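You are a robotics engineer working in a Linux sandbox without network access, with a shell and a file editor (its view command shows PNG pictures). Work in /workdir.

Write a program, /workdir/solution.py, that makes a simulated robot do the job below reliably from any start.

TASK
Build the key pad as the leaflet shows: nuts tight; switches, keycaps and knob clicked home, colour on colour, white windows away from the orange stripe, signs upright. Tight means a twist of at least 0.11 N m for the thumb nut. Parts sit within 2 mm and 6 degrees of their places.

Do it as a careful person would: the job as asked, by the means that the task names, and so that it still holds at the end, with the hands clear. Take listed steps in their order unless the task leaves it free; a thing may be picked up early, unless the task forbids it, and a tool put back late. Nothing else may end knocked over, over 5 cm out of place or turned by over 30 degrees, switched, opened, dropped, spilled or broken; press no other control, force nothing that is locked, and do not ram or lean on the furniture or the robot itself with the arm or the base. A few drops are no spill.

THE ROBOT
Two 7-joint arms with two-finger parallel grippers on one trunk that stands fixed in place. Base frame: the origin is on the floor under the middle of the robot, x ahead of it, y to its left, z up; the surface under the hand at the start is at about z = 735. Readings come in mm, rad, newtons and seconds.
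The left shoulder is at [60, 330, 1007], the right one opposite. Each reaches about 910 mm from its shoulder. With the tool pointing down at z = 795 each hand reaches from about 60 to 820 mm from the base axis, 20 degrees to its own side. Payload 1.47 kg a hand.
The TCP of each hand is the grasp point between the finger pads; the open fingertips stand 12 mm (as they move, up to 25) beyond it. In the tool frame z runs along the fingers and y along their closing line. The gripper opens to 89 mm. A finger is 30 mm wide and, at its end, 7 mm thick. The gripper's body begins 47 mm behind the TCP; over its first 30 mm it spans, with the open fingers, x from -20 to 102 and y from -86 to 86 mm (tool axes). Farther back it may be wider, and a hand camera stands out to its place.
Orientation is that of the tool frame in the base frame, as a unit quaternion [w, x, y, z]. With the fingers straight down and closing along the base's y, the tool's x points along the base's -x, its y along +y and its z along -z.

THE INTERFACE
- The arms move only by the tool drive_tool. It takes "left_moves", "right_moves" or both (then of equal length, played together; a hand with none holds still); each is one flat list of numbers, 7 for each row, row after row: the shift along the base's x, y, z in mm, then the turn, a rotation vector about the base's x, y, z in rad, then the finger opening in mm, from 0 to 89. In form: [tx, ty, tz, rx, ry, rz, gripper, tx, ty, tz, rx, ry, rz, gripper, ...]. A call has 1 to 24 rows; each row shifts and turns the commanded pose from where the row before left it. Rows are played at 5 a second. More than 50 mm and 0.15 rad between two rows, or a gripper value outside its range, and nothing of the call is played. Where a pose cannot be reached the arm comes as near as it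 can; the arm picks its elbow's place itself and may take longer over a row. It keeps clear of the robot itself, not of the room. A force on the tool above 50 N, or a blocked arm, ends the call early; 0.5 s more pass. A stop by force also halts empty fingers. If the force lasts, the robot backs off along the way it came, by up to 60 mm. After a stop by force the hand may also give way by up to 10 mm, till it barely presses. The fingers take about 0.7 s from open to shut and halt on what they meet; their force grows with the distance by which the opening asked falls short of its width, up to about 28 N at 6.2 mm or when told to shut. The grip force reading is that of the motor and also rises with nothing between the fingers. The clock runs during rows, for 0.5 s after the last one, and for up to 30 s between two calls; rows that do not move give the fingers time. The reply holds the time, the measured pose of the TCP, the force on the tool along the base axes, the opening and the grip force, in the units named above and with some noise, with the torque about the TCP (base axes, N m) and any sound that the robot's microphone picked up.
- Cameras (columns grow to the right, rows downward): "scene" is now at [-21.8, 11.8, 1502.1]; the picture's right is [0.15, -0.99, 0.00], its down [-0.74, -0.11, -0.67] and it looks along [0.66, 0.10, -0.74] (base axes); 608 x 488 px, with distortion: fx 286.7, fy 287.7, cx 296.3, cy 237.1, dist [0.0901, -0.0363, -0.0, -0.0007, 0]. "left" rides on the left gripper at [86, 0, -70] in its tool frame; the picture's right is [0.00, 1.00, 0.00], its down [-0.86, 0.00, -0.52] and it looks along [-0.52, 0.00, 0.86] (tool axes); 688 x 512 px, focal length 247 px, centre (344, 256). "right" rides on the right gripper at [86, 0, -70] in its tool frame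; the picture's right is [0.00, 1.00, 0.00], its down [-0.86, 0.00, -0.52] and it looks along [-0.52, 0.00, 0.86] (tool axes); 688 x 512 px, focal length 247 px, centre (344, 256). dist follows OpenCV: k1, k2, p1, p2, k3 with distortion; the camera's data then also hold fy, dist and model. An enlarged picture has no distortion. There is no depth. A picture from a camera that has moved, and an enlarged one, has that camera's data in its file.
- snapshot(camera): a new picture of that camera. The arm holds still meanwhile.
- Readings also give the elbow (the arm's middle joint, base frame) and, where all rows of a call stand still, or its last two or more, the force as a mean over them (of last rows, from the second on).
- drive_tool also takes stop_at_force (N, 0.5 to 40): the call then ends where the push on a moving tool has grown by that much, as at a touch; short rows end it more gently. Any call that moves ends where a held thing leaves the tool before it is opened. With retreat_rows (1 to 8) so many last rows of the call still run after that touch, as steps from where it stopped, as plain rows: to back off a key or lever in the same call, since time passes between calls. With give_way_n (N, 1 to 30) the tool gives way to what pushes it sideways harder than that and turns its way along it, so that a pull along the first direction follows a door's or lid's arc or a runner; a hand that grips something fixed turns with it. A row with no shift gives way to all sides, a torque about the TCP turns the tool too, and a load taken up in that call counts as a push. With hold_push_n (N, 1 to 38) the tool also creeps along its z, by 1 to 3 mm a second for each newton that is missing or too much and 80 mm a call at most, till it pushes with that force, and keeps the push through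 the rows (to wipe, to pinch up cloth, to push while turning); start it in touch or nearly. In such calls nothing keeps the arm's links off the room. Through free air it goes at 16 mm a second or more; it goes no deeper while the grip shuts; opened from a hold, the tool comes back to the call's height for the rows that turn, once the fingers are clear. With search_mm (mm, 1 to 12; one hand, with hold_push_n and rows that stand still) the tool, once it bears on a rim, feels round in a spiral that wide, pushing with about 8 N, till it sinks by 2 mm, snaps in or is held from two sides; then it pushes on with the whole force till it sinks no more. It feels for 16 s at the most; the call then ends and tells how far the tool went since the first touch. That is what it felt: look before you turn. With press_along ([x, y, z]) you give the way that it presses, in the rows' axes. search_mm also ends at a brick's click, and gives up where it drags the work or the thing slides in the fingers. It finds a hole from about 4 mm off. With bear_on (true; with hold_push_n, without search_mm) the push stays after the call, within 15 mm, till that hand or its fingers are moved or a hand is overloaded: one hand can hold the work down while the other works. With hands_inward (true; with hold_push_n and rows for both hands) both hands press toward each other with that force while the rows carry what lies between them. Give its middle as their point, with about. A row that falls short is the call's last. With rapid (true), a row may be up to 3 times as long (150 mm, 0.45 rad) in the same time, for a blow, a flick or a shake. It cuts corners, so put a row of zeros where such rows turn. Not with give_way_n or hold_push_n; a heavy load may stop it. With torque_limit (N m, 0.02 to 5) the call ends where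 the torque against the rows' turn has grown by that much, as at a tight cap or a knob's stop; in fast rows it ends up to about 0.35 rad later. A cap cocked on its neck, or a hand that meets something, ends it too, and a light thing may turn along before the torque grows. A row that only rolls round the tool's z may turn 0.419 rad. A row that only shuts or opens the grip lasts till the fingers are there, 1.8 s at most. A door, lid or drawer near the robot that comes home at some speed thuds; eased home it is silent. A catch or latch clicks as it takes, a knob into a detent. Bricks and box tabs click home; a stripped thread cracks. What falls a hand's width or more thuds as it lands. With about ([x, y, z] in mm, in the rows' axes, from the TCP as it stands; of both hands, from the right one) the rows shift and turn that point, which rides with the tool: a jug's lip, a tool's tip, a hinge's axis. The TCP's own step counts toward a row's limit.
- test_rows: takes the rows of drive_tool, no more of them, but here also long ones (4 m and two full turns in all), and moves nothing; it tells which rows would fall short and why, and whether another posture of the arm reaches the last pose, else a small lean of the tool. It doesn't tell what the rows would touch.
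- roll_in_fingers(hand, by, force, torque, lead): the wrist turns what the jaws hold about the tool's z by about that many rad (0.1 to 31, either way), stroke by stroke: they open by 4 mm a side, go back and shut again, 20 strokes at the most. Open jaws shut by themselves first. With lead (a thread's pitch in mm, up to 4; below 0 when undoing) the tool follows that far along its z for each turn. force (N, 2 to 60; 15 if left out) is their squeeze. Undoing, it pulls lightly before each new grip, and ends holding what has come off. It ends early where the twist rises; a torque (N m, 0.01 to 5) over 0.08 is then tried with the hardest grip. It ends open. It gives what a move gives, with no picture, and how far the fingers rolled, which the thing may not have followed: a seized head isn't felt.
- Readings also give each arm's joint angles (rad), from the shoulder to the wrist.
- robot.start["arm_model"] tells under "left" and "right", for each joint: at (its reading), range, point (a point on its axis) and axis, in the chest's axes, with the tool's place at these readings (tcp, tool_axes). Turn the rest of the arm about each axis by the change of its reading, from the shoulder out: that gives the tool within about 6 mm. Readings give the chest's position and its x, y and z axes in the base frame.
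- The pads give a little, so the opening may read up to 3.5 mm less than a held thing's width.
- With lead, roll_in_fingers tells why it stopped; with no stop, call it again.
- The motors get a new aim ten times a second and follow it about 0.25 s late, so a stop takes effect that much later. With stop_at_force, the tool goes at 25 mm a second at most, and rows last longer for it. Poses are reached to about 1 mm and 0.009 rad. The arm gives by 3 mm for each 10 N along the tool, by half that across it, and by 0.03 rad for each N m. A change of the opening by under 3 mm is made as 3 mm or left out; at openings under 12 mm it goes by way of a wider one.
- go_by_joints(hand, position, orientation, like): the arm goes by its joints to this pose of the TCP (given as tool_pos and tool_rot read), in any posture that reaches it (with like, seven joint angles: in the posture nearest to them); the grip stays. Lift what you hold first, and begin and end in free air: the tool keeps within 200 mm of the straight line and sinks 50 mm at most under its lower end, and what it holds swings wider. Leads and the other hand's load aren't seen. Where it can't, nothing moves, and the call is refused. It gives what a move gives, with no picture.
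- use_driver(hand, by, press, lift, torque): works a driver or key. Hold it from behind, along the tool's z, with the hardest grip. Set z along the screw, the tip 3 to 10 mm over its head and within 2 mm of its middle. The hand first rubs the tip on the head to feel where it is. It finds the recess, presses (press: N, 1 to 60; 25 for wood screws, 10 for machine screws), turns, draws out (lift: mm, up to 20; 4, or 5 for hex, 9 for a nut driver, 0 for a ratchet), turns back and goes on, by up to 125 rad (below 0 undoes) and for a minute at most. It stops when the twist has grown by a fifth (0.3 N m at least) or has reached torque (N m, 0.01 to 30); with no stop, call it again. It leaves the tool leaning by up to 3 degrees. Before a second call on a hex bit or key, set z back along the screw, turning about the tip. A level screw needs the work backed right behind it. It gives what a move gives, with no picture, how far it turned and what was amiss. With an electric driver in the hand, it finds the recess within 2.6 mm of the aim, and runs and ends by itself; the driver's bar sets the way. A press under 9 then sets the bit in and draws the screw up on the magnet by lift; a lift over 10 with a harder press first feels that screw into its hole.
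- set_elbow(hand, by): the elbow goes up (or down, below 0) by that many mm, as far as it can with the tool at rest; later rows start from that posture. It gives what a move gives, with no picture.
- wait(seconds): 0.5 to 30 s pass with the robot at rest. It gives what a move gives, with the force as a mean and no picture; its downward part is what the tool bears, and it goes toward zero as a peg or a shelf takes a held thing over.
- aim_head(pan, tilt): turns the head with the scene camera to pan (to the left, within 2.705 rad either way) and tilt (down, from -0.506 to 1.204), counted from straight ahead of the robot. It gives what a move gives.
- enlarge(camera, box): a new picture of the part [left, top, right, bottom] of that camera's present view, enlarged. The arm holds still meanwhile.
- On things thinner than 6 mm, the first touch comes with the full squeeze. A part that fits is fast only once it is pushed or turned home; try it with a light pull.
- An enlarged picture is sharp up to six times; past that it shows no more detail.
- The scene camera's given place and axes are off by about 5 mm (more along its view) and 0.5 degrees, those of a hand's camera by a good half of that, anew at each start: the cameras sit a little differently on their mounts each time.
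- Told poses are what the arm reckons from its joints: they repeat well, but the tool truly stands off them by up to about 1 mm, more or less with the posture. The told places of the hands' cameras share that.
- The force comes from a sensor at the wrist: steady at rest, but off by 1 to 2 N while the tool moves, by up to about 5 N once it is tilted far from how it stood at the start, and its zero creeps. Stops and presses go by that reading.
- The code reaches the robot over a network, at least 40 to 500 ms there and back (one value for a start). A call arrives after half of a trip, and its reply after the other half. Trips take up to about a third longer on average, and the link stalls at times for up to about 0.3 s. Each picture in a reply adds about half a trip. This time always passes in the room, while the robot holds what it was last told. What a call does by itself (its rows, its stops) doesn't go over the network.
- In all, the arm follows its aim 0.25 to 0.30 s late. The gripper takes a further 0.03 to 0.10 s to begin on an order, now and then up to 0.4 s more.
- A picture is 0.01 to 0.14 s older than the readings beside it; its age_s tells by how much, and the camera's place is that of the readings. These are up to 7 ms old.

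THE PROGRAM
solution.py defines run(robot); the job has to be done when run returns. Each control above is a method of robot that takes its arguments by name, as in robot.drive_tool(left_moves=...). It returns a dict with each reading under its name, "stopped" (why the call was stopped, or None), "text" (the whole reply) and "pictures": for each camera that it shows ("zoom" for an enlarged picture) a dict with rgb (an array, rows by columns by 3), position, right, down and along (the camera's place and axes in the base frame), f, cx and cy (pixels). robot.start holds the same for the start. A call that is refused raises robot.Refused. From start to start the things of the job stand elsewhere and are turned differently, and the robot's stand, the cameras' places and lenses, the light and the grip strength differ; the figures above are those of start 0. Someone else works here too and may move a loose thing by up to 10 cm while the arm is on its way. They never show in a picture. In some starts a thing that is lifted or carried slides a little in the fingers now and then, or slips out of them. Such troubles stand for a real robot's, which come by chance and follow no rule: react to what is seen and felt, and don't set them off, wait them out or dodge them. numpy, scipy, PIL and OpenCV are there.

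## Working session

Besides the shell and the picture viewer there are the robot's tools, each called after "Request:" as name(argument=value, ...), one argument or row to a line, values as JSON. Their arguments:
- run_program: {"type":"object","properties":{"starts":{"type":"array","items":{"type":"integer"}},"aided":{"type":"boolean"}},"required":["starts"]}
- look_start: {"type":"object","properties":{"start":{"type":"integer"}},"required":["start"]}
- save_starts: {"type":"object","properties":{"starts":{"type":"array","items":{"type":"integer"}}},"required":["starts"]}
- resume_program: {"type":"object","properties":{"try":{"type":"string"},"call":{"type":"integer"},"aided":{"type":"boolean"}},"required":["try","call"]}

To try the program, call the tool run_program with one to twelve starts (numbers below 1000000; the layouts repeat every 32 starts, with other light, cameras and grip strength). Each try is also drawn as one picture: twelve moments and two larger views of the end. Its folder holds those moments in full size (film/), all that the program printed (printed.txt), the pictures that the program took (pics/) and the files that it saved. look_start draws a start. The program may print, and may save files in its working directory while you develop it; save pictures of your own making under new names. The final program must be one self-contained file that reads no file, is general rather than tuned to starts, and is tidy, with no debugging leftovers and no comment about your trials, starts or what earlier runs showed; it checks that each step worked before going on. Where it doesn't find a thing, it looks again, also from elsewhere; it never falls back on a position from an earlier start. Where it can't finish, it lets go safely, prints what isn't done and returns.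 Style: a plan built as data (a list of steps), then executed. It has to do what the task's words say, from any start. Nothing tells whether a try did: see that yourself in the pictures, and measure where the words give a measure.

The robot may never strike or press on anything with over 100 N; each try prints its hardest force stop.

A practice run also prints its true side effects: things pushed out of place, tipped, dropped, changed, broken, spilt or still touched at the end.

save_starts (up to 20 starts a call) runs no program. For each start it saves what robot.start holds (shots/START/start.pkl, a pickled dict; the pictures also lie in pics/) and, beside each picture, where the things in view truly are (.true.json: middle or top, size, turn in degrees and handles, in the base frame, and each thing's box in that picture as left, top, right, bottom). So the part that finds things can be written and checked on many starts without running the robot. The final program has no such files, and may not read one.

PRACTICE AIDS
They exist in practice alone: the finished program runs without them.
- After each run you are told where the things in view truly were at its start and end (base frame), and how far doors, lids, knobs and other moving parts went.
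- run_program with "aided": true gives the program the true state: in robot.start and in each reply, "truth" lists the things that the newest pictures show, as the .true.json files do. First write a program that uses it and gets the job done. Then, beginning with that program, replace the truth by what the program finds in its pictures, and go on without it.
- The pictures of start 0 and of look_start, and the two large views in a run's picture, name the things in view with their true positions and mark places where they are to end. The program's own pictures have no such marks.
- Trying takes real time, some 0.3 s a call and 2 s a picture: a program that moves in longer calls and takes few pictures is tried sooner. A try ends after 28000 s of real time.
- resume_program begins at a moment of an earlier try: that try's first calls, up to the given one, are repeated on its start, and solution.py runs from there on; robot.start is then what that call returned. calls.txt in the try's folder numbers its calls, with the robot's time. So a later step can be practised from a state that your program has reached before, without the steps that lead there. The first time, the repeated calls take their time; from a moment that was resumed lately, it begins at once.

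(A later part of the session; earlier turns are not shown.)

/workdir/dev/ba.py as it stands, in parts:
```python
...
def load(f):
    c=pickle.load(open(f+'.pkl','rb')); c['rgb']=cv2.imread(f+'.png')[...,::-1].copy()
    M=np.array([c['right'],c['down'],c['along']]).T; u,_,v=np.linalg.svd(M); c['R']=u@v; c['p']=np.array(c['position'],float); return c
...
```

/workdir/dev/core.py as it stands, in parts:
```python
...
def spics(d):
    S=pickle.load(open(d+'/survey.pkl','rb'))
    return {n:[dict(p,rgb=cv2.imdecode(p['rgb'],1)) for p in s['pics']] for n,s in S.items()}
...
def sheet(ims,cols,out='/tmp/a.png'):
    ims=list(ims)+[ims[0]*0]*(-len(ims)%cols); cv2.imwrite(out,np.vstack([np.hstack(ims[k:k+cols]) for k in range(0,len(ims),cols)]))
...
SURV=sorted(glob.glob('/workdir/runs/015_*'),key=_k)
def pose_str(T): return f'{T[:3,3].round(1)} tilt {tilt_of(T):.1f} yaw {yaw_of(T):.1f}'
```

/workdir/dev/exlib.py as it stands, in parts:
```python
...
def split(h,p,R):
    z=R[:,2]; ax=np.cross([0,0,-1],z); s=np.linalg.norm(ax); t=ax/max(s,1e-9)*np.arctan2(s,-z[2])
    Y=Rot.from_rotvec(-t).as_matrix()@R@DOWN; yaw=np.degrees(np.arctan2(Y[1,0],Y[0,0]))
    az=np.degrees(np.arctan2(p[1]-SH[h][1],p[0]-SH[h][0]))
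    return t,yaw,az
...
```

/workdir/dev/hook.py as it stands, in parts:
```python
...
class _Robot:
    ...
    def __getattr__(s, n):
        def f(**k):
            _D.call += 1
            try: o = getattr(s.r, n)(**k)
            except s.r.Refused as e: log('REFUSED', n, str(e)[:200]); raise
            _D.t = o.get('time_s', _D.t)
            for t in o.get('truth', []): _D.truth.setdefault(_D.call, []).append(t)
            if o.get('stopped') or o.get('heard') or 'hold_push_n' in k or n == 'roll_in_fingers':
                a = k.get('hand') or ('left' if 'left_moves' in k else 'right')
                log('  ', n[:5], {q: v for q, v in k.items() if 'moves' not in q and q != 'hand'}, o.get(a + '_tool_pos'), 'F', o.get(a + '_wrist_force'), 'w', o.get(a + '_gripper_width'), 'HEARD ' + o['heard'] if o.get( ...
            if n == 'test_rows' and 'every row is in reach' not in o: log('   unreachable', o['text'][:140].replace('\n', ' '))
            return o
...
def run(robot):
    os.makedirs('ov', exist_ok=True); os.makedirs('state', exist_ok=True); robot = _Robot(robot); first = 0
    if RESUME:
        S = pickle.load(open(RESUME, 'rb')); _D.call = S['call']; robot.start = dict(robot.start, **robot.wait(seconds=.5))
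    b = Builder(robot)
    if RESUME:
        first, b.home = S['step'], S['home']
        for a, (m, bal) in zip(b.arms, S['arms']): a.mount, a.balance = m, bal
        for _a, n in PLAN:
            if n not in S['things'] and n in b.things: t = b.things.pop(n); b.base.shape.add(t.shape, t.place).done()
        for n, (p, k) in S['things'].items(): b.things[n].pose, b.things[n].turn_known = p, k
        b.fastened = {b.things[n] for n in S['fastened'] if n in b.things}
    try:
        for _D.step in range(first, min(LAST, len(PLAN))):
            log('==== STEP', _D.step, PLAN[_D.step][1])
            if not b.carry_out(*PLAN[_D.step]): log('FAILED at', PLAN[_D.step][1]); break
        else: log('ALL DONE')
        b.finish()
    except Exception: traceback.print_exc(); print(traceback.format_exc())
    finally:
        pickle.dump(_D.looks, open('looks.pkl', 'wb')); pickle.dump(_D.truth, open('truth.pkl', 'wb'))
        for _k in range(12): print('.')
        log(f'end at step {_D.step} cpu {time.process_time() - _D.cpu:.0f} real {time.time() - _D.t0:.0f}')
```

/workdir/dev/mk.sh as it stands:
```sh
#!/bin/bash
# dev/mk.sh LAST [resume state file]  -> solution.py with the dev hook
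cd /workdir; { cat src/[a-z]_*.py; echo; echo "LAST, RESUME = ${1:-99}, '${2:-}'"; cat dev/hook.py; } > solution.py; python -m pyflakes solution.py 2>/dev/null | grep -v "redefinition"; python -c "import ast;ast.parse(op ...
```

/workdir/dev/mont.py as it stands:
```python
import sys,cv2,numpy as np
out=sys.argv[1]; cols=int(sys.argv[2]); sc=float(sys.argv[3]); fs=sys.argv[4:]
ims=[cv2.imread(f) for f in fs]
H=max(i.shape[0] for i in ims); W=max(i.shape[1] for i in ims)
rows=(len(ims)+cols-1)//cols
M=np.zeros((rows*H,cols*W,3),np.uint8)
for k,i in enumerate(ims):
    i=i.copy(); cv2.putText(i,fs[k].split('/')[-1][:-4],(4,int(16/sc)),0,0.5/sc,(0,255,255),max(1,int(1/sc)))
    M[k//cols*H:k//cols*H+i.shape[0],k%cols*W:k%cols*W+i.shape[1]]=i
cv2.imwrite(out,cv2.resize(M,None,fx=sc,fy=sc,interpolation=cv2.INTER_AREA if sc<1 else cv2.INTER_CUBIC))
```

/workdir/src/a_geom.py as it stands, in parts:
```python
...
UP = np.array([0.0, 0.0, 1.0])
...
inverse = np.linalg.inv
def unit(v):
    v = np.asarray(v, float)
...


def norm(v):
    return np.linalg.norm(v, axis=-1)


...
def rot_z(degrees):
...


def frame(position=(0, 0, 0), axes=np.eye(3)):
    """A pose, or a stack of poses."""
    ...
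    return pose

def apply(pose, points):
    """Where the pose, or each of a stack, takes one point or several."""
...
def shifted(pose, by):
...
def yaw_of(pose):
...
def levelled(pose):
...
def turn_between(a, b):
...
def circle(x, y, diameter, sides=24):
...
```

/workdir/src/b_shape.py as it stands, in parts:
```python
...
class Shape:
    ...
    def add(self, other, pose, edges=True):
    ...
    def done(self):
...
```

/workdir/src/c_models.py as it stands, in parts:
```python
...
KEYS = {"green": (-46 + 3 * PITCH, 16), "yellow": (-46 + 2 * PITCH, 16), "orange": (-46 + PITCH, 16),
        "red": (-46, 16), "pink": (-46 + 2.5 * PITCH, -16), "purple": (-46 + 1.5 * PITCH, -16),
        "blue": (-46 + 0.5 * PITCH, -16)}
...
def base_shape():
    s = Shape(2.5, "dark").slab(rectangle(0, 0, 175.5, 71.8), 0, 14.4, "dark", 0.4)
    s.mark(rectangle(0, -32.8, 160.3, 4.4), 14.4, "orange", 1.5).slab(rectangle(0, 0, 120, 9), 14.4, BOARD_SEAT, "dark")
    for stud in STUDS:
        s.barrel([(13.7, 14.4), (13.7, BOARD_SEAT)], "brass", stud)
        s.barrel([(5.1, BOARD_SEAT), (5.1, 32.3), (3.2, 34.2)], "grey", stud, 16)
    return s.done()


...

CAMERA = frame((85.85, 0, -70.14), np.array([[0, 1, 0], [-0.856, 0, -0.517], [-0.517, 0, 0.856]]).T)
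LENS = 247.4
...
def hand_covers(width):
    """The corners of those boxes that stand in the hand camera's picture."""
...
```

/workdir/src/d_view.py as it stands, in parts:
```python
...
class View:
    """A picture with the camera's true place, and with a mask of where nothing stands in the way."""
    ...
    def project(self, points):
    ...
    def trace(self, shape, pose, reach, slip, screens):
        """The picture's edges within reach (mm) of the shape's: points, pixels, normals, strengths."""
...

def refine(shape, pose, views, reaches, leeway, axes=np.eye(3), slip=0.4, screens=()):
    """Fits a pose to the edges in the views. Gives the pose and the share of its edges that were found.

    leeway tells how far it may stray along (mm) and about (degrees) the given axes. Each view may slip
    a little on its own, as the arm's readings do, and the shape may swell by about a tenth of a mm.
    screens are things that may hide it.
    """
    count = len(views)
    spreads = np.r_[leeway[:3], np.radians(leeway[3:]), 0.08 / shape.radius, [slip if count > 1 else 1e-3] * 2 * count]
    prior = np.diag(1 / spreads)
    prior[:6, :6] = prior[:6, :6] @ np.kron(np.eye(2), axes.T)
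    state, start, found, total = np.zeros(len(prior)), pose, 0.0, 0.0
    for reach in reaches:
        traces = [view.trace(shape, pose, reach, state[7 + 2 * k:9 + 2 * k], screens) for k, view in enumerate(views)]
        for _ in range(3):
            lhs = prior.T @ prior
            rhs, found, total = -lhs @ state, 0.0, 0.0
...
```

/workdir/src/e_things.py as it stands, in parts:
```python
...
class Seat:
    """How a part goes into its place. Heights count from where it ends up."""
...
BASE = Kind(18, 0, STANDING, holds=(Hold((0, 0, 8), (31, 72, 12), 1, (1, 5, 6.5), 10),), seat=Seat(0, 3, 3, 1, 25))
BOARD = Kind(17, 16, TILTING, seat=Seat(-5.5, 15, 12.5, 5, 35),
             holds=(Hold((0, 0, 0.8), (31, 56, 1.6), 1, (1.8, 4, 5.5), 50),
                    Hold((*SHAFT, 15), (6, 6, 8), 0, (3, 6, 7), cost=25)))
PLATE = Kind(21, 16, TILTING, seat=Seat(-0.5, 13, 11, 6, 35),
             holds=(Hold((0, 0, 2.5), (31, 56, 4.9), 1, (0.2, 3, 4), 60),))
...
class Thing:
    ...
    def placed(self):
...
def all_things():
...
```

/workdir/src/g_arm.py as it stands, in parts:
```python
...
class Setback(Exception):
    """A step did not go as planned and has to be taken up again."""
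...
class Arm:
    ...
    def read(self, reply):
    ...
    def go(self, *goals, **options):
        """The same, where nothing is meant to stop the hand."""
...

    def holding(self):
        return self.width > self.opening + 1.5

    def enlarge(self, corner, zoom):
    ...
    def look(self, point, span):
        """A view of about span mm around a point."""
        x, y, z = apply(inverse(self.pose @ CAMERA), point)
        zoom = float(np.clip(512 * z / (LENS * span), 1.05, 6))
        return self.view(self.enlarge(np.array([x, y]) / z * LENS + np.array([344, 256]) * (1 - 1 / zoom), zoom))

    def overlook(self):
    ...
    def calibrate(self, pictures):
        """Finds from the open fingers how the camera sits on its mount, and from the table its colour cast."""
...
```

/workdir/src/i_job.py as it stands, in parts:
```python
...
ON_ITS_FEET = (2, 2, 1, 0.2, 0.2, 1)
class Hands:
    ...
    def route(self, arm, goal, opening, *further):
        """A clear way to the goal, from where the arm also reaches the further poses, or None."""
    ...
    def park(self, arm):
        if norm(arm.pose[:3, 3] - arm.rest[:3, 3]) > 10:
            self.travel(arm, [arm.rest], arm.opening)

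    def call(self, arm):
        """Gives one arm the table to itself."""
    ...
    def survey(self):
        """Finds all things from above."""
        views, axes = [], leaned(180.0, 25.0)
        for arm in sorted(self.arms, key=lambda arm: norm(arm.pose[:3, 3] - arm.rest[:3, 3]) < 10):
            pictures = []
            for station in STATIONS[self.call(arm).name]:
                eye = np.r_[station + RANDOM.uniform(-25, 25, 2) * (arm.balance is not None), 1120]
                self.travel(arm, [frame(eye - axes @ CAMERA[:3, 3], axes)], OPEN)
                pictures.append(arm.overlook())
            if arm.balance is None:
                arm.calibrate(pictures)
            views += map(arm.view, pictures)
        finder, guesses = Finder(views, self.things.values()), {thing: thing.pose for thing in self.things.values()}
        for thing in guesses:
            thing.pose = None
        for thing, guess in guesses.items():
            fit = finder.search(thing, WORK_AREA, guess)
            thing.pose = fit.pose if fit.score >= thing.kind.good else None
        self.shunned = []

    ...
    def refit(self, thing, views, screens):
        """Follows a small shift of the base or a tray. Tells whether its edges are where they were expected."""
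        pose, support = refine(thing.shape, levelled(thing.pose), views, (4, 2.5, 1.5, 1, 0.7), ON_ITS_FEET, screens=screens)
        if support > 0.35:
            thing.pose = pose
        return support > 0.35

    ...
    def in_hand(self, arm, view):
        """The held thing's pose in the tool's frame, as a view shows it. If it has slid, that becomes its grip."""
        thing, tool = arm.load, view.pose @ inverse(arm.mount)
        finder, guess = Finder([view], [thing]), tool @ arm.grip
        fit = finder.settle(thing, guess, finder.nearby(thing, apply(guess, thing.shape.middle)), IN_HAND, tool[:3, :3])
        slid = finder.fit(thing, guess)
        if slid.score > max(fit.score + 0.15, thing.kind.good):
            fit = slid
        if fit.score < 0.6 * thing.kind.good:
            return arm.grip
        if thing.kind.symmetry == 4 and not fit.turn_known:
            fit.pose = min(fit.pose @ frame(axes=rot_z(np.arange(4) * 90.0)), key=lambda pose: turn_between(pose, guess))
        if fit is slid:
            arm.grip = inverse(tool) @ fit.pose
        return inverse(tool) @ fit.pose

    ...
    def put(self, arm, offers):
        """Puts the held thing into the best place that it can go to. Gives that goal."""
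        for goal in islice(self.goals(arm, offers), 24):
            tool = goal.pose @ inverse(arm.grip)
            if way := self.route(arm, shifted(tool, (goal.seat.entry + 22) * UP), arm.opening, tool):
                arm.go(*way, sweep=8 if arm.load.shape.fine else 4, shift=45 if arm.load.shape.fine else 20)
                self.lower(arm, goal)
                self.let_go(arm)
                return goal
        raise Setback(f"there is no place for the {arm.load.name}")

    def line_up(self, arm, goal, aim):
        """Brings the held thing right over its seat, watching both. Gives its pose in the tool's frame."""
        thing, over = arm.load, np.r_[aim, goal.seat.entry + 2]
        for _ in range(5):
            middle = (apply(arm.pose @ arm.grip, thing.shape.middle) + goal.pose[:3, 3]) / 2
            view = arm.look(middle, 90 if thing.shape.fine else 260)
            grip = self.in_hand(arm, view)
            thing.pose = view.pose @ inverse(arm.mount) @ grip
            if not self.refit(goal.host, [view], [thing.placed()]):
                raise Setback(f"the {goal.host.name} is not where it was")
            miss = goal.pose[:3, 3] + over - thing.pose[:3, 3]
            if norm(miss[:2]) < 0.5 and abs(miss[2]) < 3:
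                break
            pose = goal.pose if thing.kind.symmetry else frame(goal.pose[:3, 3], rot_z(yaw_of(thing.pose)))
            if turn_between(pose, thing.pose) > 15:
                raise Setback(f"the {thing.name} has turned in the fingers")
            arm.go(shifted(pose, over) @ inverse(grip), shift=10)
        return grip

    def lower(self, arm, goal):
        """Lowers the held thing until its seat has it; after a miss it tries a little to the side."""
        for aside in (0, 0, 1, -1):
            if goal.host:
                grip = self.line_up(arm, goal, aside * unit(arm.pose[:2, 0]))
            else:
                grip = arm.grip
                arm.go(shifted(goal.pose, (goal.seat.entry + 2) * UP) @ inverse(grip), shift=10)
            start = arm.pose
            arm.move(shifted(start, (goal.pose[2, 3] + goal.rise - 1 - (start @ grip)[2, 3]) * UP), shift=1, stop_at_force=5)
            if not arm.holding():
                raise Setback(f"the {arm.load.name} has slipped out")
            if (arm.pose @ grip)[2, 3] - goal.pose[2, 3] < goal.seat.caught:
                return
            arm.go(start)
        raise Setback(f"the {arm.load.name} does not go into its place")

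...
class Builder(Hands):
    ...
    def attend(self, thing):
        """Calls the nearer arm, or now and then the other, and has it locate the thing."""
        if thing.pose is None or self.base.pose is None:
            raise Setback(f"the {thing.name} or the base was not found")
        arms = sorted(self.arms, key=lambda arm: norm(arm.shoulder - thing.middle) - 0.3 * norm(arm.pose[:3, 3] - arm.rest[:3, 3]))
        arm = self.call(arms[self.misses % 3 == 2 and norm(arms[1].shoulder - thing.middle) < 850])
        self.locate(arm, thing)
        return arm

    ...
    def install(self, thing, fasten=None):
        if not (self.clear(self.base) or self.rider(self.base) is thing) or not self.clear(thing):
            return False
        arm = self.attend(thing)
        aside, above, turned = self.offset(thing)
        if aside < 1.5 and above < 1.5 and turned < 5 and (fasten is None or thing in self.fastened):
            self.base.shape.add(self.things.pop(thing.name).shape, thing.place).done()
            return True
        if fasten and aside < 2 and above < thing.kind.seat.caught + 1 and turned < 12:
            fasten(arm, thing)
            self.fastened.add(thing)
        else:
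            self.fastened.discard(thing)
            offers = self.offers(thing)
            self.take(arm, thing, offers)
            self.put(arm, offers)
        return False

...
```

Request:
run_program(
  starts=[0],
  aided=true,
)

```text
start 0: the program ran to its end; ended at 305 s after 217 calls; force stops 0; side effects: none; picture: runs/016_start0/film.png
truly, at the start (base frame, mm): key pad base middle [640.0, 139.0, 752.0], turned -95.0 degrees; circuit board middle [744.0, 372.0, 762.0], turned -97.0 degrees; switch plate middle [716.0, -103.0, 753.0], turned -95.0 degrees; thumb nut middle [762.0, 8.0, 741.0], turned -156.0 degrees; thumb nut middle [554.0, 2.0, 745.0], turned 5.0 degrees; red key switch middle [797.0, 413.0, 748.0], turned -55.0 degrees; red keycap middle [615.0, -59.0, 745.0], turned -22.0 degrees; orange key switch middle [686.0, 448.0, 746.0], turned 70.0 degrees; orange keycap middle [555.0, -135.0, 745.0], turned -95.0 degrees; yellow key switch middle [787.0, 320.0, 749.0], turned 115.0 degrees; yellow keycap middle [563.0, -44.0, 745.0], turned -95.0 degrees; green key switch middle [705.0, 503.0, 743.0], turned 145.0 degrees; green keycap middle [614.0, -102.0, 745.0], turned 87.0 degrees; blue key switch middle [681.0, 372.0, 748.0], turned 89.0 degrees; blue keycap middle [611.0, -25.0, 745.0], turned -95.0 degrees; purple key switch middle [639.0, 324.0, 754.0], turned -97.0 degrees
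truly, at the end (base frame, mm): key pad base middle [420.0, 4.0, 752.0], turned -90.0 degrees; circuit board middle [420.0, 4.0, 766.0], turned -90.0 degrees; switch plate middle [420.0, 241.0, 737.0], turned -60.0 degrees; thumb nut middle [762.0, 8.0, 741.0], turned -156.0 degrees; thumb nut middle [554.0, 2.0, 745.0], turned 5.0 degrees; red keycap middle [615.0, -59.0, 745.0], turned -22.0 degrees; orange keycap middle [555.0, -135.0, 745.0], turned -95.0 degrees; yellow key switch middle [786.0, 319.0, 748.0], turned 115.0 degrees; yellow keycap middle [563.0, -44.0, 745.0], turned -95.0 degrees; green key switch middle [705.0, 503.0, 743.0], turned 145.0 degrees; green keycap middle [614.0, -102.0, 745.0], turned 87.0 degrees; blue key switch middle [681.0, 372.0, 748.0], turned 89.0 degrees; blue keycap middle [611.0, -25.0, 745.0], turned -95.0 degrees; purple key switch middle [639.0, 324.0, 754.0], turned -97.0 degrees; purple keycap middle [575.0, -88.0, 745.0], turned 32.0 degrees; pink key switch middle [596.0, 479.0, 746.0], turned 43.0 degrees
 up [-2.5 -0.1 14.2] rise 0.0
[207 289s]    drive {'stop_at_force': 5} [421.8, 5.6, 789.0] F [0.3, -3.2, 0.3] w 56.4  the force on the tool changed by as much as was asked; the c
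plate: the plate does not go into its place
[214 301s]   lowered on table [420.  240.  735.6] t0 y-60 [-0.3  0.5 -0.5]
[217 305s] -- state (cpu 86 real 650)
Traceback (most recent call last):
  File "solution.py", line 1793, in run
    if not b.carry_out(*PLAN[_D.step]): log('FAILED at', PLAN[_D.step][1]); break
           ~~~~~~~~~~~^^^^^^^^^^^^^^^^
  File "solution.py", line 1640, in carry_out
    if action(self, thing):
       ~~~~~~^^^^^^^^^^^^^
  File "solution.py", line 1623, in lay
    return self.install(thing)
           ~~~~~~~~~~~~^^^^^^^
  File "solution.py", line 1581, in install
    arm = self.attend(thing)
  File "solution.py", line 1707, in <lambda>
    real = getattr(cls, name); setattr(cls, name, lambda *a, **k: f(real, *a, **k))
                                                                  ~^^^^^^^^^^^^^^^
  File "solution.py", line 1777, in _
    return real(s, thing)
  File "solution.py", line 1520, in attend
    arm = self.call(arms[self.misses % 3 == 2 and norm(arms[1].shoulder - thing.middle) < 850])
                    ~~~~^^^^^^^^^^^^^^^^^^^^^^^^^^^^^^^^^^^^^^^^^^^^^^^^^^^^^^^^^^^^^^^^^^^^^^
TypeError: list indices must be integers or slices, not numpy.bool
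Traceback (most recent call last):
  File "solution.py", line 1793, in run
    if not b.carry_out(*PLAN[_D.step]): log('FAILED at', PLAN[_D.step][1]); break
           ~~~~~~~~~~~^^^^^^^^^^^^^^^^
  File "solution.py", line 1640, in carry_out
    if action(self, thing):
       ~~~~~~^^^^^^^^^^^^^
  File "solution.py", line 1623, in lay
    return self.install(thing)
           ~~~~~~~~~~~~^^^^^^^
  File "solution.py", line 1581, in install
    arm = self.attend(thing)
  File "solution.py", line 1707, in <lambda>
    real = getattr(cls, name); setattr(cls, name, lambda *a, **k: f(real, *a, **k))
                                                                  ~^^^^^^^^^^^^^^^
  File "solution.py", line 1777, in _
    return real(s, thing)
  File "solution.py", line 1520, in attend
    arm = self.call(arms[self.misses % 3 == 2 and norm(arms[1].shoulder - thing.middle) < 850])
                    ~~~~^^^^^^^^^^^^^^^^^^^^^^^^^^^^^^^^^^^^^^^^^^^^^^^^^^^^^^^^^^^^^^^^^^^^^^
TypeError: list indices must be integers or slices, not numpy.bool

.
.
.
.
.
.
.
.
.
.
.
.
[217 305s] end at step 2 cpu 86 real 650
```

```bash
cd /workdir; grep -v '^\.$' runs/016_start0/printed.txt | head -90 | cut -c1-210
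```

```text
[0 0s] ==== STEP 0 base
[35 31s] survey; missing []
[35 31s] -- state (cpu 50 real 98)
[43 72s] locate base l s1.04 known [639.7 139.5 733.1] t0 y-95 moved [-0.8 -0.7 -0.5]  | err [-0.4  0.5 -1.8] true t0 y-95.0
[44 72s]   grasp worth 100 w72+14 lean 0 rel 0 at [ 0.   0.  19.8] strain 0.23 roll -77 way 1
[46 76s]   hover e0.71 shift [0.3 0.3 0.1]
[51 84s]     in hand w72.0 s0.89/1.04 known  [-0.2 -0.   0.5] [0.1 0.2 0.3]
[55 94s]   lowered on table [420.   0. 735.] t0 y-90 [ 0.9  0.1 -1.5]
[57 97s] -- state (cpu 55 real 182)
[63 104s] locate base l s1.11 known [420.6  -1.  733.4] t0 y-90 moved [ 0.6 -0.1 -0.1]  | err [-0.3  0.1 -1.5] true t0 y-90.0
[63 104s] ==== STEP 1 board
[63 104s] -- state (cpu 57 real 195)
[69 112s] locate board l s1.20 known [743.3 372.6 749.2] t0 y-97 moved [-1.  -0.7 -0.8]  | err [-0.6  0.6 -2. ] true t0 y-97.0
[70 112s]   grasp worth 96 w56+14 lean 0 rel 0 at [ 0.4  0.  18.1] strain 0.79 roll -101 way 1
[72 116s]   hover e0.78 shift [ 0.   0.5 -0. ]
[77 124s]     in hand w56.0 s0.98/1.20 known  [-0.6  0.  -0.1] [ 0.2  0.1 -0.1]
[81 132s]     in hand w56.0 s0.97/0.98 known  [-0.5  0.  -0.1] [ 0.1  0.  -0.1]
[81 132s]     refit base e0.93 [ 0.4  1.3 -0. ] dyaw -0.0
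[83 134s]     in hand w56.0 s0.99/0.99 known  [-0.5 -0.  -0.2] [ 0.   0.  -0.1]
[83 134s]     refit base e0.93 [-0.7  0.3 -0.1] dyaw -0.0
[85 136s]     in hand w56.0 s0.98/0.99 known  [-0.5  0.  -0.2] [ 0.   0.  -0.1]
[85 136s]     refit base e0.94 [-0.2 -0.1  0. ] dyaw -0.1
[87 137s]     in hand w56.0 s0.97/0.98 known  [-0.4 -0.  -0.1] [ 0.  -0.1 -0.1]
[87 137s]     refit base e0.95 [-0.2 -0.1 -0. ] dyaw 0.1
[89 139s]     in hand w56.0 s0.98/0.98 known  [-0.5 -0.  -0.3] [ 0.2  0.1 -0.1]
[89 139s]     refit base e0.93 [-0.8  0.1 -0.1] dyaw 0.1
[89 139s]   lined up [-0.4  0.7 16.9] rise 0.0
[90 144s]    drive {'stop_at_force': 5} [420.2, 0.5, 772.3] F [0.3, -0.4, 0.1] w 56.0  the force on the tool changed by as much as was asked; the 
[90 144s]   lowered on base [0.4 1.  0.4]
[92 147s] -- state (cpu 63 real 285)
[98 152s] locate board l s1.19 known [419.7  -0.1 753.9] t1 y-90 moved [-0.6  0.3  0.7] OFFSET [0.6 0.6 1. ] | err [-0.5  0.9 -1.3] true t0 y-90.0
[98 152s] ==== STEP 2 plate
[98 152s] -- state (cpu 65 real 293)
[104 160s] locate plate l s1.02 known [ 715.6 -103.7  748.8] t0 y-95 moved [-0.3 -1.1 -1. ]  | err [-0.4 -0.7 -1.8] true t0 y-95.0
[105 160s]   grasp worth 56 w56+6 lean 35 rel 35 at [33.7  0.  53. ] strain 0.98 roll -66 way 1
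[107 165s]   hover e0.85 shift [-0.2  0.3  0.1]
[112 173s]     in hand w56.0 s1.17/1.17 known  [ 0.3 -0.4  0.3] [-0.2  0.5 -0.7]
[115 178s]     in hand w56.0 s1.17/1.17 known  [ 0.4 -0.3  0.2] [-0.1  0.3 -0.7]
[115 178s]     refit base e0.00 [0. 0. 0.] dyaw 0.0
plate: the base is not where it was
[120 189s]   lowered on table [419.9 240.2 742.2] t5 y-60 [ 0.5  0.5 -1.2]
[123 192s] -- state (cpu 71 real 361)
[129 199s] locate plate l s1.22 known [420.1 240.7 733.3] t0 y-59 moved [-0.6  0.9 -7.6]  | err [ 0.1  0.7 -1.2] true t0 y-59.0
[130 199s]   grasp worth 97 w56+14 lean 0 rel 0 at [ 1.7  0.  22.1] strain -0.99 roll -45 way 1
[132 203s]   hover e0.88 shift [-0.2  0.4  0.2]
[137 211s]     in hand w56.0 s0.97/1.22 known  [0.2 0.  0.1] [ 0.5 -0.   0.1]
[140 216s]     in hand w56.0 s0.94/0.96 known  [0.3 0.  0. ] [ 0.5 -0.   0.1]
[140 216s]     refit base e0.91 [-0.4  0.6 -0. ] dyaw -0.0
[142 218s]     in hand w56.0 s0.94/0.94 known  [0.3 0.  0. ] [0.7 0.  0.1]
[142 218s]     refit base e0.85 [0.1 0.4 0. ] dyaw -0.1
[144 220s]     in hand w56.0 s0.88/0.94 known  [ 0.8  0.1 -0.1] [ 0.8 -0.1  0.1]
[144 220s]     refit base e0.88 [ 0.1 -0.   0.1] dyaw 0.0
[144 220s]   lined up [ 0.2  0.2 14.6] rise 0.0
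[145 224s]   lowered on base [ 1.   0.1 -0.2]
[149 230s] -- state (cpu 76 real 447)
[155 236s] locate plate l s0.99 known [419.4  -0.7 755.2] t1 y-90 moved [-0.6 -1.   0.5] OFFSET [1.3 1.7 1. ] | err [-0.6  0.3 -1.3] true t0 y-90.0
[156 236s]   grasp worth 96 w56+14 lean 1 rel 0 at [-3.9 -0.  22.1] strain -0.63 roll -47 way 1
[158 240s]   hover e0.80 shift [0.2 0.3 0. ]
[163 248s]     in hand w56.4 s0.94/0.99 known  [-1.  -0.   0.5] [-1.6 -0.1 -0.5]
[166 250s]     in hand w56.4 s0.92/0.94 known  [-0.9 -0.   0.5] [-1.6 -0.1 -0.6]
[166 250s]     refit base e0.95 [-0.5  0.5  0. ] dyaw 0.1
[168 252s]     in hand w56.4 s0.89/0.93 known  [-0.4  0.   0.3] [-1.5 -0.2 -0.6]
[168 252s]     refit base e0.69 [ 0.4  0.7 -0. ] dyaw -0.4
[170 254s]     in hand w56.4 s0.90/0.90 known  [-0.4  0.   0.3] [-1.5 -0.2 -0.5]
[170 254s]     refit base e0.85 [0.5 0.8 0.1] dyaw -0.2
[172 255s]     in hand w56.4 s0.90/0.90 known  [-0.4  0.   0.3] [-1.4 -0.2 -0.5]
[172 255s]     refit base e0.80 [-0.   0.3 -0. ] dyaw -0.1
[174 257s]     in hand w56.4 s0.90/0.90 known  [-0.4  0.   0.3] [-1.6 -0.2 -0.6]
[174 257s]     refit base e0.63 [ 0.3  0.5 -0.2] dyaw 0.0
[175 259s]   lined up [-1.  -0.1 15.1] rise 0.0
[176 260s]    drive {'stop_at_force': 5} [420.4, -0.0, 788.9] F [-0.3, -0.1, 0.4] w 56.4  the force on the tool changed by as much as was asked; the c
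[178 262s]     in hand w56.4 s0.90/0.90 known  [-0.4  0.   0.3] [-1.5 -0.2 -0.5]
[178 262s]     refit base e0.77 [-0.1  1.8 -0. ] dyaw 0.2
[180 263s]     in hand w56.4 s0.91/0.91 known  [-0.4 -0.   0.3] [-1.5 -0.2 -0.5]
[180 263s]     refit base e0.67 [-0.2  0.5  0.1] dyaw -0.1
[182 265s]     in hand w56.4 s0.90/0.91 known  [-0.4  0.1  0.3] [-1.6 -0.2 -0.6]
[182 265s]     refit base e0.78 [ 0.  -0.2 -0.1] dyaw -0.2
[184 266s]     in hand w56.4 s0.89/0.90 known  [-0.4  0.   0.3] [-1.6 -0.2 -0.6]
[184 266s]     refit base e0.75 [-0.  -0.  -0.1] dyaw 0.0
[186 268s]     in hand w56.4 s0.90/0.90 known  [-0.4  0.1  0.3] [-1.6 -0.2 -0.5]
[186 268s]     refit base e0.79 [ 0.5  0.  -0.1] dyaw -0.3
[187 270s]   lined up [ 0.3 -0.5 15.6] rise 0.0
[188 271s]    drive {'stop_at_force': 5} [420.6, 0.9, 789.1] F [0.0, -1.1, 0.0] w 56.4  the force on the tool changed by as much as was asked; the c
[190 272s]     in hand w56.4 s0.90/0.90 known  [-0.4  0.   0.3] [-1.6 -0.2 -0.5]
[190 272s]     refit base e0.80 [ 0.1  0.5 -0.1] dyaw 0.1
[192 274s]     in hand w56.4 s0.90/0.90 known  [-0.5  0.   0.3] [-1.6 -0.2 -0.5]
[192 274s]     refit base e0.78 [ 0.1 -0.3 -0. ] dyaw 0.0
[194 276s]     in hand w56.4 s0.90/0.90 known  [-0.4  0.   0.3] [-1.4 -0.2 -0.5]
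[194 276s]     refit base e0.49 [0.2 0.3 0.5] dyaw -0.4
[194 276s]   lined up [ 1.1  0.4 14.3] rise 0.0
```

```bash
cd /workdir; cat > /tmp/t.py <<'E'
exec(open('/workdir/dev/core.py').read())
for d in SURV:
    W=pickle.load(open(d+'/world.pkl','rb')); o=[]
    for n,pics in spics(d).items():
        a=Arm(FakeRobot,n); a.width=88.7; a.calibrate(pics); o.append((inverse(CAMERA)@a.mount)[:3,3])
    print(d[-8:],np.array([W[k][2,3]-735 for k in('base','switch tray','keycap tray')]),np.median([W[f'{c} keycap'][2,3]-739 for c in KEYS]).round(1),*o)
for c in (81,83,85,87,89,140,142,144):
    j=json.load(open(f'runs/016_start0/pics/{c:03d}_zoom.json')); print(c,{k:v for k,v in j.items() if k in('position','right','along','age_s')})
E
python /tmp/t.py; rm -f /tmp/a.png; python dev/mont.py /tmp/a.png 4 1 runs/016_start0/ov/{0083_host,0089_host,0115_host,0144_host,0155_loc,0152_loc,0166_hand,0194_host}.jpg
```

```text
5_start0 [-1.47  0.3   0.3 ] -0.4 [-1.12 -0.41  3.67] [-0.74 -0.59  4.42]
5_start2 [-1.17 -1.03  0.67] 0.9 [0.72 0.13 0.48] [ 0.62 -1.04  2.68]
5_start3 [-1.22  0.28  0.44] -0.7 [-1.02  2.58  0.88] [-0.58 -4.92  2.31]
5_start6 [-1.47 -0.23  0.5 ] 0.2 [ 2.54  1.51 -5.42] [-0.14 -1.27  0.86]
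5_start8 [-0.36 -0.65  0.98] 1.0 [-0.1   2.16  6.36] [-0.46 -1.63 -0.13]
_start10 [-1.07  0.22  1.17] 0.1 [ 1.03 -0.1   0.4 ] [ 2.5   0.91 -1.04]
_start12 [-0.59  0.2   1.78] 1.8 [2.09 0.58 3.51] [ 2.8  -0.52 -5.32]
_start15 [-1.11 -0.58  1.  ] -0.4 [-2.54 -1.28  5.1 ] [ 1.55 -1.55 -6.17]Traceback (most recent call last):
  File "/tmp/t.py", line 8, in <module>
    j=json.load(open(f'runs/016_start0/pics/{c:03d}_zoom.json')); print(c,{k:v for k,v in j.items() if k in('position','right','along','age_s')})
                ~~~~^^^^^^^^^^^^^^^^^^^^^^^^^^^^^^^^^^^^^^^^^^^
FileNotFoundError: [Errno 2] No such file or directory: 'runs/016_start0/pics/081_zoom.json'
```

View /tmp/a.png

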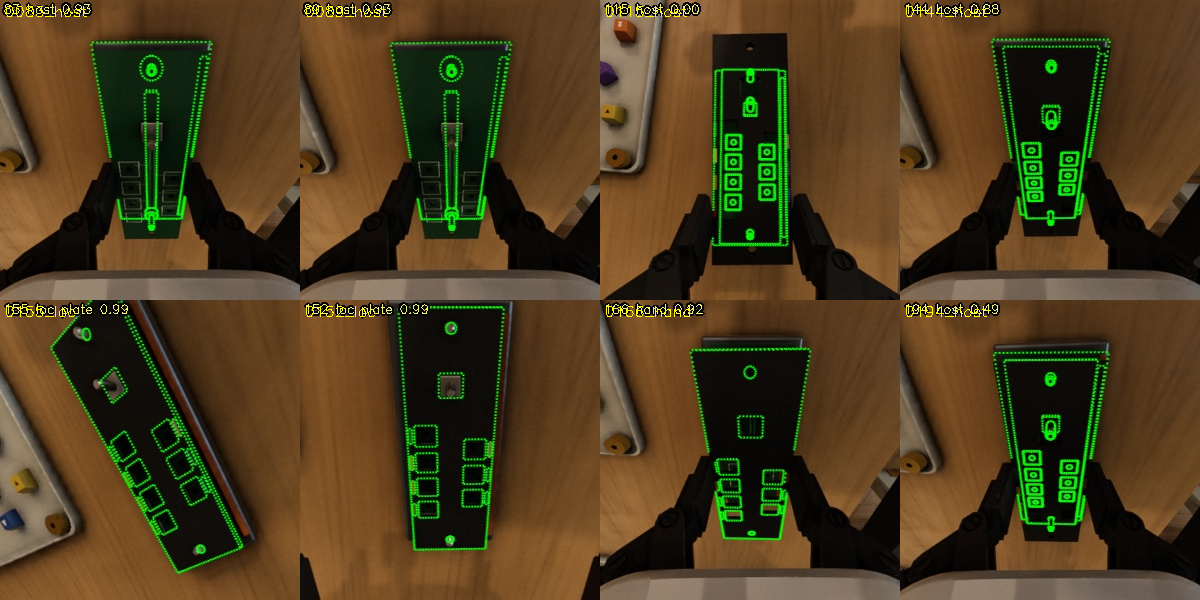

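```bash
cd /workdir; ls runs/016_start0/pics | grep png | tr '\n' ' ' | cut -c1-900; echo; sed -n '36,47p;76,84p' runs/016_start0/calls.txt | tr '\n' ';'; python - <<'E'
import pickle,json
L=pickle.load(open('/workdir/runs/016_start0/looks.pkl','rb')); print(list(L))
E
```

```text
000_left.png 000_right.png 000_scene.png 008_zoom.png 009_zoom.png 010_zoom.png 011_zoom.png 014_zoom.png 015_zoom.png 017_zoom.png 018_zoom.png 021_zoom.png 022_zoom.png 023_zoom.png 024_zoom.png 030_zoom.png 031_zoom.png 032_zoom.png 033_zoom.png 037_zoom.png 038_zoom.png 039_zoom.png 040_zoom.png 047_zoom.png 050_zoom.png 054_zoom.png 060_zoom.png 071_zoom.png 075_zoom.png 078_zoom.png 082_zoom.png 086_zoom.png 092_zoom.png 097_zoom.png 099_zoom.png 101_zoom.png 103_zoom.png 106_zoom.png 113_zoom.png 116_zoom.png 120_zoom.png 123_zoom.png 127_zoom.png 132_zoom.png 136_zoom.png 149_zoom.png 152_zoom.png 155_zoom.png 161_zoom.png 164_zoom.png 166_zoom.png 169_zoom.png 178_zoom.png 181_zoom.png 184_zoom.png 190_zoom.png 193_zoom.png 195_zoom.png 197_zoom.png 199_zoom.png 201_zoom.png 206_zoom.png 208_zoom.png 210_zoom.png 212_zoom.png 214_zoom.png 219_zoom.png 221_zoom.png 223_zoom.png 2

36 62.3 s test_rows;37 64.6 s drive_tool;38 65.6 s test_rows;39 68.2 s drive_tool;40 68.4 s enlarge;41 69.4 s test_rows;42 71.7 s drive_tool;43 71.9 s enlarge;44 73.7 s test_rows;45 76.2 s drive_tool;46 76.4 s enlarge;47 78.5 s drive_tool;76 123.9 s drive_tool;77 124.1 s enlarge;78 125.4 s test_rows;79 130.9 s drive_tool;80 132.0 s drive_tool;81 132.2 s enlarge;82 134.1 s drive_tool;83 134.3 s enlarge;84 135.8 s drive_tool;[40, 43, 46, 51, 60, 63, 66, 69, 72, 77, 81, 83, 85, 87, 89, 95, 98, 101, 104, 107, 112, 115, 126, 129, 132, 137, 140, 142, 144, 152, 155, 158, 163, 166, 168, 170, 172, 174, 178, 180, 182,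 184, 186, 190, 192, 194, 197, 199, 201, 203, 205]
```

```bash
cd /workdir; cat >> dev/core.py <<'E'
def rview(d,call):
    """the View of a logged look, by call number (also .info)"""
    d=glob.glob(f'/workdir/runs/{d}')[0] if not d.startswith('/') else d
    L=pickle.load(open(d+'/looks.pkl','rb')); files=sorted(glob.glob(d+'/pics/*_zoom.png'),key=lambda f:int(os.path.basename(f).split('_')[0]))
    calls=[int(l.split()[0]) for l in open(d+'/calls.txt') if 'enlarge' in l][-len(files):]
    i=L[call]; tool=i['pose']@inverse(i['mount'])
    v=View(cv2.imread(files[calls.index(call)])[...,::-1].copy(),i['pose'],i['f'],i['centre'],i['balance'],[apply(tool,c) for c in hand_covers(i['width'])]); v.info=i; v.tool=tool; v.call=call
    return v
E
cat > /tmp/t.py <<'E'
exec(open('/workdir/dev/core.py').read())
src=open('/workdir/src/d_view.py').read()
W=all_things()
def variant(kind):
    def tone(self):
        x=self.rgb.astype(np.float32)
        if kind=='sqrt': return cv2.GaussianBlur(np.sqrt(x+4)*16,(0,0),.9)
        if kind=='lin': return cv2.GaussianBlur(x,(0,0),.9)
        if kind=='sq': return cv2.GaussianBlur((x/100)**2*70,(0,0),.9)
    View.tone=cached_property(tone); View.tone.__set_name__(View,'tone')
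cases=[('base',(40,43),(639.7,139.5,735),-95),('base',(60,63),(420.6,-1,735),-90),('board',(66,69),(743.3,372.6,751),-97),('board',(95,98),(419.7,0,754.9),-90),('plate',(101,104),(715.6,-103.7,751),-95),('plate',(126,129),(420.1,240.7,735),-59),('plate',(152,155),(419.4,-.7,756.5),-90)]
for sw in (0.08,0.6):
  exec(src[src.index('def refine'):].replace('0.08 / shape.radius',f'{sw} / shape.radius'))
  for kind in('sqrt','lin','sq'):
    variant(kind); out=[]
    for n,calls,p,y in cases:
        V=[rview('016_start0',c) for c in calls]; T,s=refine(W[n].shape,frame(p,rot_z(float(y))),V,(4,2.5,1.5,1,.7),(3,3,3,1,1,1))
        out.append(f'{n[:2]} {T[2,3]-p[2]:+.1f} {100*refine.swell:+.2f}% e{s:.2f}')
    print(sw,kind,' | '.join(out))
E
python /tmp/t.py
```

```text
0.08 sqrt ba -1.7 -0.03% e0.70 | ba -1.4 -0.02% e0.68 | bo -1.8 -0.03% e0.76 | bo -0.9 +0.02% e0.76 | pl -2.2 -0.03% e0.77 | pl -1.7 -0.05% e0.87 | pl -1.3 +0.00% e0.71
0.08 lin ba -1.7 -0.02% e0.67 | ba -1.4 -0.02% e0.62 | bo -1.6 -0.01% e0.76 | bo -0.9 +0.02% e0.74 | pl -2.0 -0.03% e0.76 | pl -1.5 -0.04% e0.86 | pl -1.3 -0.01% e0.66
0.08 sq ba -1.6 -0.02% e0.54 | ba -1.6 -0.03% e0.51 | bo -1.4 +0.02% e0.62 | bo -0.8 +0.01% e0.53 | pl -1.7 -0.01% e0.63 | pl -1.0 -0.01% e0.72 | pl -1.1 -0.03% e0.51
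0.6 sqrt ba -1.2 -0.28% e0.70 | ba -0.8 -0.23% e0.68 | bo -1.6 -0.18% e0.76 | bo -1.3 +0.22% e0.76 | pl -1.7 -0.23% e0.77 | pl -1.1 -0.36% e0.87 | pl -1.3 +0.04% e0.71
0.6 lin ba -1.3 -0.19% e0.67 | ba -0.9 -0.20% e0.62 | bo -1.6 -0.06% e0.76 | bo -1.1 +0.16% e0.73 | pl -1.7 -0.18% e0.76 | pl -1.0 -0.30% e0.85 | pl -1.2 -0.10% e0.67
0.6 sq ba -1.3 -0.19% e0.54 | ba -1.1 -0.26% e0.51 | bo -1.6 +0.14% e0.62 | bo -1.0 +0.11% e0.53 | pl -1.5 -0.07% e0.63 | pl -0.8 -0.07% e0.72 | pl -0.5 -0.41% e0.51
```

```bash
cd /workdir; cat > /tmp/t.py <<'E'
exec(open('/workdir/dev/core.py').read())
W=all_things(); b=W['base']; b.shape.add(W['board'].shape,W['board'].place).done()
S=pickle.load(open('runs/016_start0/state/149.pkl','rb'))['things']; p=W['plate']; p.pose=S['plate'][0]; print(pose_str(p.pose),pose_str(S['base'][0]))
V=[rview('016_start0',c) for c in (152,155)]
T,s=refine(b.shape,levelled(S['base'][0]),V,(4,2.5,1.5,1,.7),ON_ITS_FEET,screens=[p.placed()]); print(pose_str(T),s)
ims=[]
for v in V:
    im=np.clip(v.rgb[...,::-1]*2.0,0,255).astype(np.uint8); z=2
    idx,px,nr,st=v.trace(b.shape,T,1,np.zeros(2),[p.placed()]); u=v.project(apply(T,b.shape.points[idx]))
    m=v.project(apply(T,b.shape.middle)); M=np.array([[z,0,330-z*m[0]],[0,z,450-z*m[1]]]); im=cv2.warpAffine(im,M,(660,900),flags=cv2.INTER_CUBIC)
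    for q in u: cv2.circle(im,tuple(((q*z+M[:,2])*16).astype(int)),16,(0,255,0),-1,cv2.LINE_AA,4)
    ims.append(im)
sheet(ims,2)
E
rm -f /tmp/a.png; python /tmp/t.py
```

```text
[419.9   0.2 754.7] tilt 0.5 yaw -90.2 [419.8   0.5 733.5] tilt 0.0 yaw -90.3
[420.4   0.  732.1] tilt 0.1 yaw -90.5 0.5827499886668825
```

View /tmp/a.png

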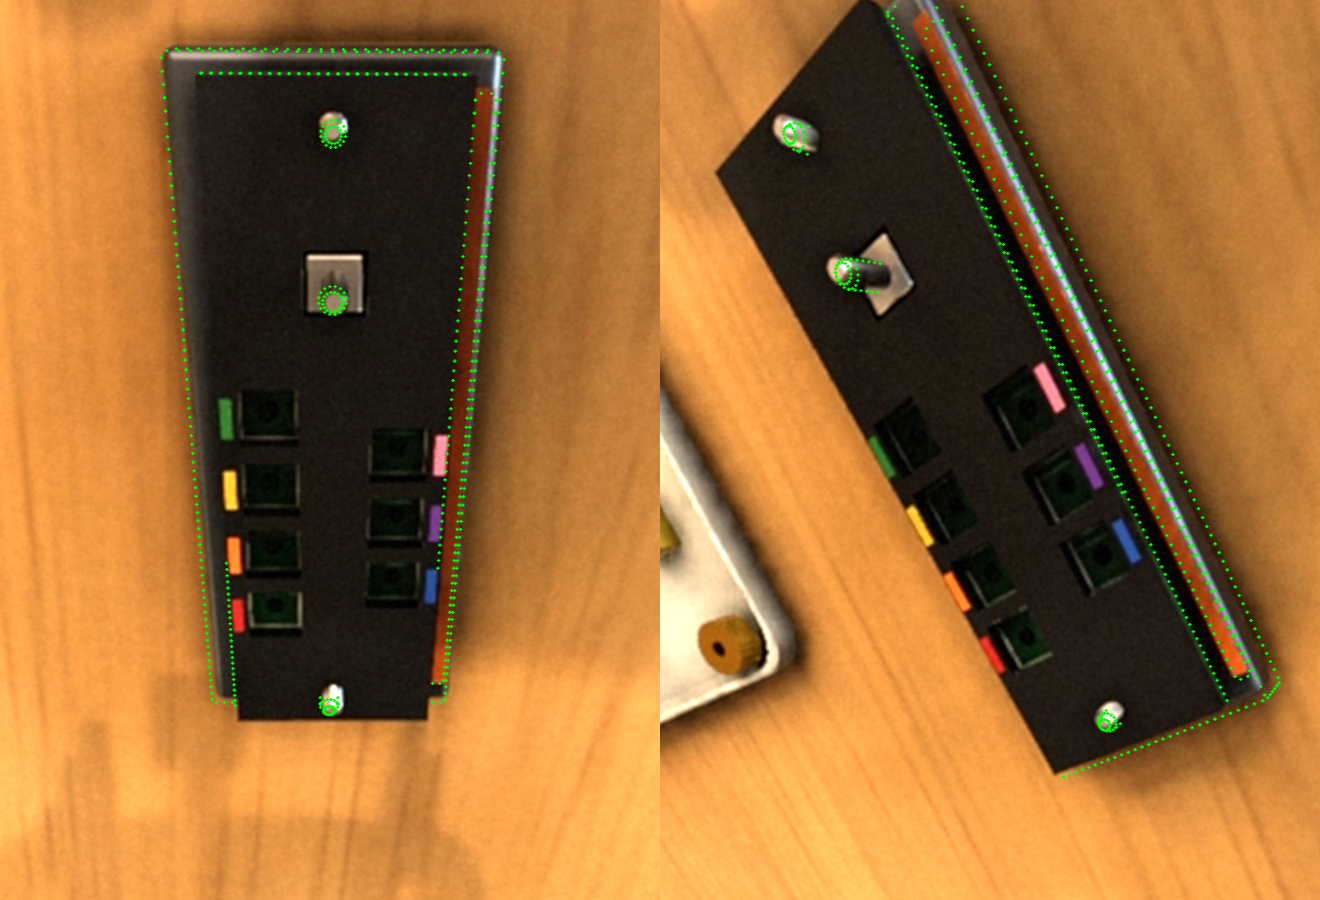

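```bash
cd /workdir; cat runs/016_start0/pics/101_zoom.json; echo; python - <<'E'
p='src/i_job.py'; s=open(p).read()
s=s.replace('''        """Follows a small shift of the base or a tray. Tells whether its edges are where they were expected."""
        pose, support = refine(thing.shape, levelled(thing.pose), views, (4, 2.5, 1.5, 1, 0.7), ON_ITS_FEET, screens=screens)
''','''        """Follows a small shift of the base or a tray. Tells whether its edges are where they were expected."""
        pose, support = refine(thing.shape, levelled(thing.pose), views, (4, 2.5, 1.5, 1, 0.7), ON_ITS_FEET, screens=screens)
''')
s=s.replace('''            if way := self.route(arm, shifted(tool, (goal.seat.entry + 22) * UP), arm.opening, tool):
''','''            beside = goal.host and not arm.load.shape.fine    # from right above, a large part hides its seat
            if way := self.route(arm, shifted(tool, [-75 if beside else 0, 0, goal.seat.entry + 22]), arm.opening, tool):
''')
old=s[s.index("    def line_up("):s.index("    def lower(")]
new='''    def line_up(self, arm, goal, aim):
        """Brings the held thing right over its seat, watching both. Gives its pose in the tool's frame."""
        thing, grip, over = arm.load, arm.grip, np.r_[aim, goal.seat.entry + 2]
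        for _ in range(5):
            thing.pose = arm.pose @ grip
            if goal.host and (thing.shape.fine or norm(thing.pose[:2, 3] - goal.pose[:2, 3]) > 50):
                view = arm.look((thing.middle + goal.pose[:3, 3]) / 2, 90 if thing.shape.fine else 260)
                grip = self.in_hand(arm, view)
                thing.pose = arm.pose @ grip
                if not self.refit(goal.host, [view], [thing.placed()]):
                    raise Setback(f"the {goal.host.name} is not where it was")
            miss = goal.pose[:3, 3] + over - thing.pose[:3, 3]
            if norm(miss[:2]) < (0.6 if goal.host else 3) and abs(miss[2]) < 2:
                break
            pose = goal.pose if thing.kind.symmetry or not goal.host else frame(goal.pose[:3, 3], rot_z(yaw_of(thing.pose)))
            if turn_between(pose, thing.pose) > 15:
                raise Setback(f"the {thing.name} has turned in the fingers")
            tool = shifted(pose, over) @ inverse(grip)
            arm.go(*[shifted(tool, -miss[2] * UP)] * int(norm(miss[:2]) > 5), tool, shift=15)
        return grip

'''
s=s.replace(old,new)
s=s.replace('''            if goal.host:
                grip = self.line_up(arm, goal, aside * unit(arm.pose[:2, 0]))
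            else:
                grip = arm.grip
                arm.go(shifted(goal.pose, (goal.seat.entry + 2) * UP) @ inverse(grip), shift=10)
            start = arm.pose
''','''            grip = self.line_up(arm, goal, aside * unit(arm.pose[:2, 0]))
            start = arm.pose
''')
s=s.replace('''        arms = sorted(self.arms, key=lambda arm: norm(arm.shoulder - thing.middle) - 0.3 * norm(arm.pose[:3, 3] - arm.rest[:3, 3]))
        arm = self.call(arms[self.misses % 3 == 2 and norm(arms[1].shoulder - thing.middle) < 850])
''','''        near, far = sorted(self.arms, key=lambda arm: max(norm(arm.shoulder - thing.middle), 640) + 10 * arm.resting())
        arm = self.call(far if self.misses % 3 == 2 and norm(far.shoulder - thing.middle) < 850 else near)
''')
s=s.replace("if norm(arm.pose[:3, 3] - arm.rest[:3, 3]) > 10:","if not arm.resting():")
s=s.replace("sorted(self.arms, key=lambda arm: norm(arm.pose[:3, 3] - arm.rest[:3, 3]) < 10)","sorted(self.arms, key=Arm.resting)")
s=s.replace('''        if aside < 1.5 and above < 1.5 and turned < 5 and (fasten is None or thing in self.fastened):''','''        if (max(aside, above) < 1.5 and turned < 5 and thing in self.fastened) if fasten else (max(aside, above) < 3 and turned < 2):''')
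s=s.replace('''        thing, tool = arm.load, view.pose @ inverse(arm.mount)
''','''        thing, tool = arm.load, arm.pose
''')
open(p,'w').write(s)
p='src/g_arm.py'; s=open(p).read()
s=s.replace('''    def holding(self):''','''    def resting(self):
        return norm(self.pose[:3, 3] - self.rest[:3, 3]) < 10

    def holding(self):''')
s=s.replace('''        return self.view(self.enlarge(np.array([x, y]) / z * LENS + np.array([344, 256]) * (1 - 1 / zoom), zoom))
''','''        view = self.view(self.enlarge(np.array([x, y]) / z * LENS + np.array([344, 256]) * (1 - 1 / zoom), zoom))
        self.pose = view.pose @ inverse(self.mount)
        return view
''')
open(p,'w').write(s)
p='src/c_models.py'; s=open(p).read()
s=s.replace('0, 14.4, "dark", 0.4)','0, 14.4, "dark", 0.15)')
s=s.replace('''CAMERA = frame((85.85, 0, -70.14), np.array([[0, 1, 0], [-0.856, 0, -0.517], [-0.517, 0, 0.856]]).T)''','''CAMERA = frame((85.85, 0, -70.14), unit([[0, 1, 0], [-0.856, 0, -0.517], [-0.517, 0, 0.856]]).T)''')
open(p,'w').write(s)
p='src/e_things.py'; s=open(p).read()
s=s.replace("seat=Seat(-5.5, 15, 12.5, 5, 35)","seat=Seat(-5.5, 17, 11, 5, 35)").replace("seat=Seat(-0.5, 13, 11, 6, 35)","seat=Seat(0, 15.5, 9.5, 6, 35)")
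open(p,'w').write(s)
p='dev/hook.py'; s=open(p).read()
s=s.replace("traceback.print_exc(); print(traceback.format_exc())","print(traceback.format_exc()[-700:])").replace("for _k in range(12): print('.')","for _k in range(700): print('.')")
s=s.replace("[:90].split('hand): ')[-1]","[:62].split('hand): ')[-1]")
open(p,'w').write(s)
E
cat > dev/lg.sh <<'E'
#!/bin/bash
# dev/lg.sh run [grep -v pattern]
grep -v '^\.$' /workdir/runs/$1/printed.txt | grep -Ev "${2:-^$}" | sed -E 's/ +/ /g; s/\[ /[/g; s/ \]/]/g' | cut -c1-190
E
chmod +x dev/lg.sh; dev/mk.sh 7
```

```text
{"position": [420.5, -85.2, 858.5], "right": [-1.0, 0.0075, 0.0057], "down": [0.0094, 0.8514, 0.5244], "along": [-0.0009, 0.5245, -0.8515], "f": 259.7, "cx": 343.7, "cy": 243.2, "age_s": 0.041}
```

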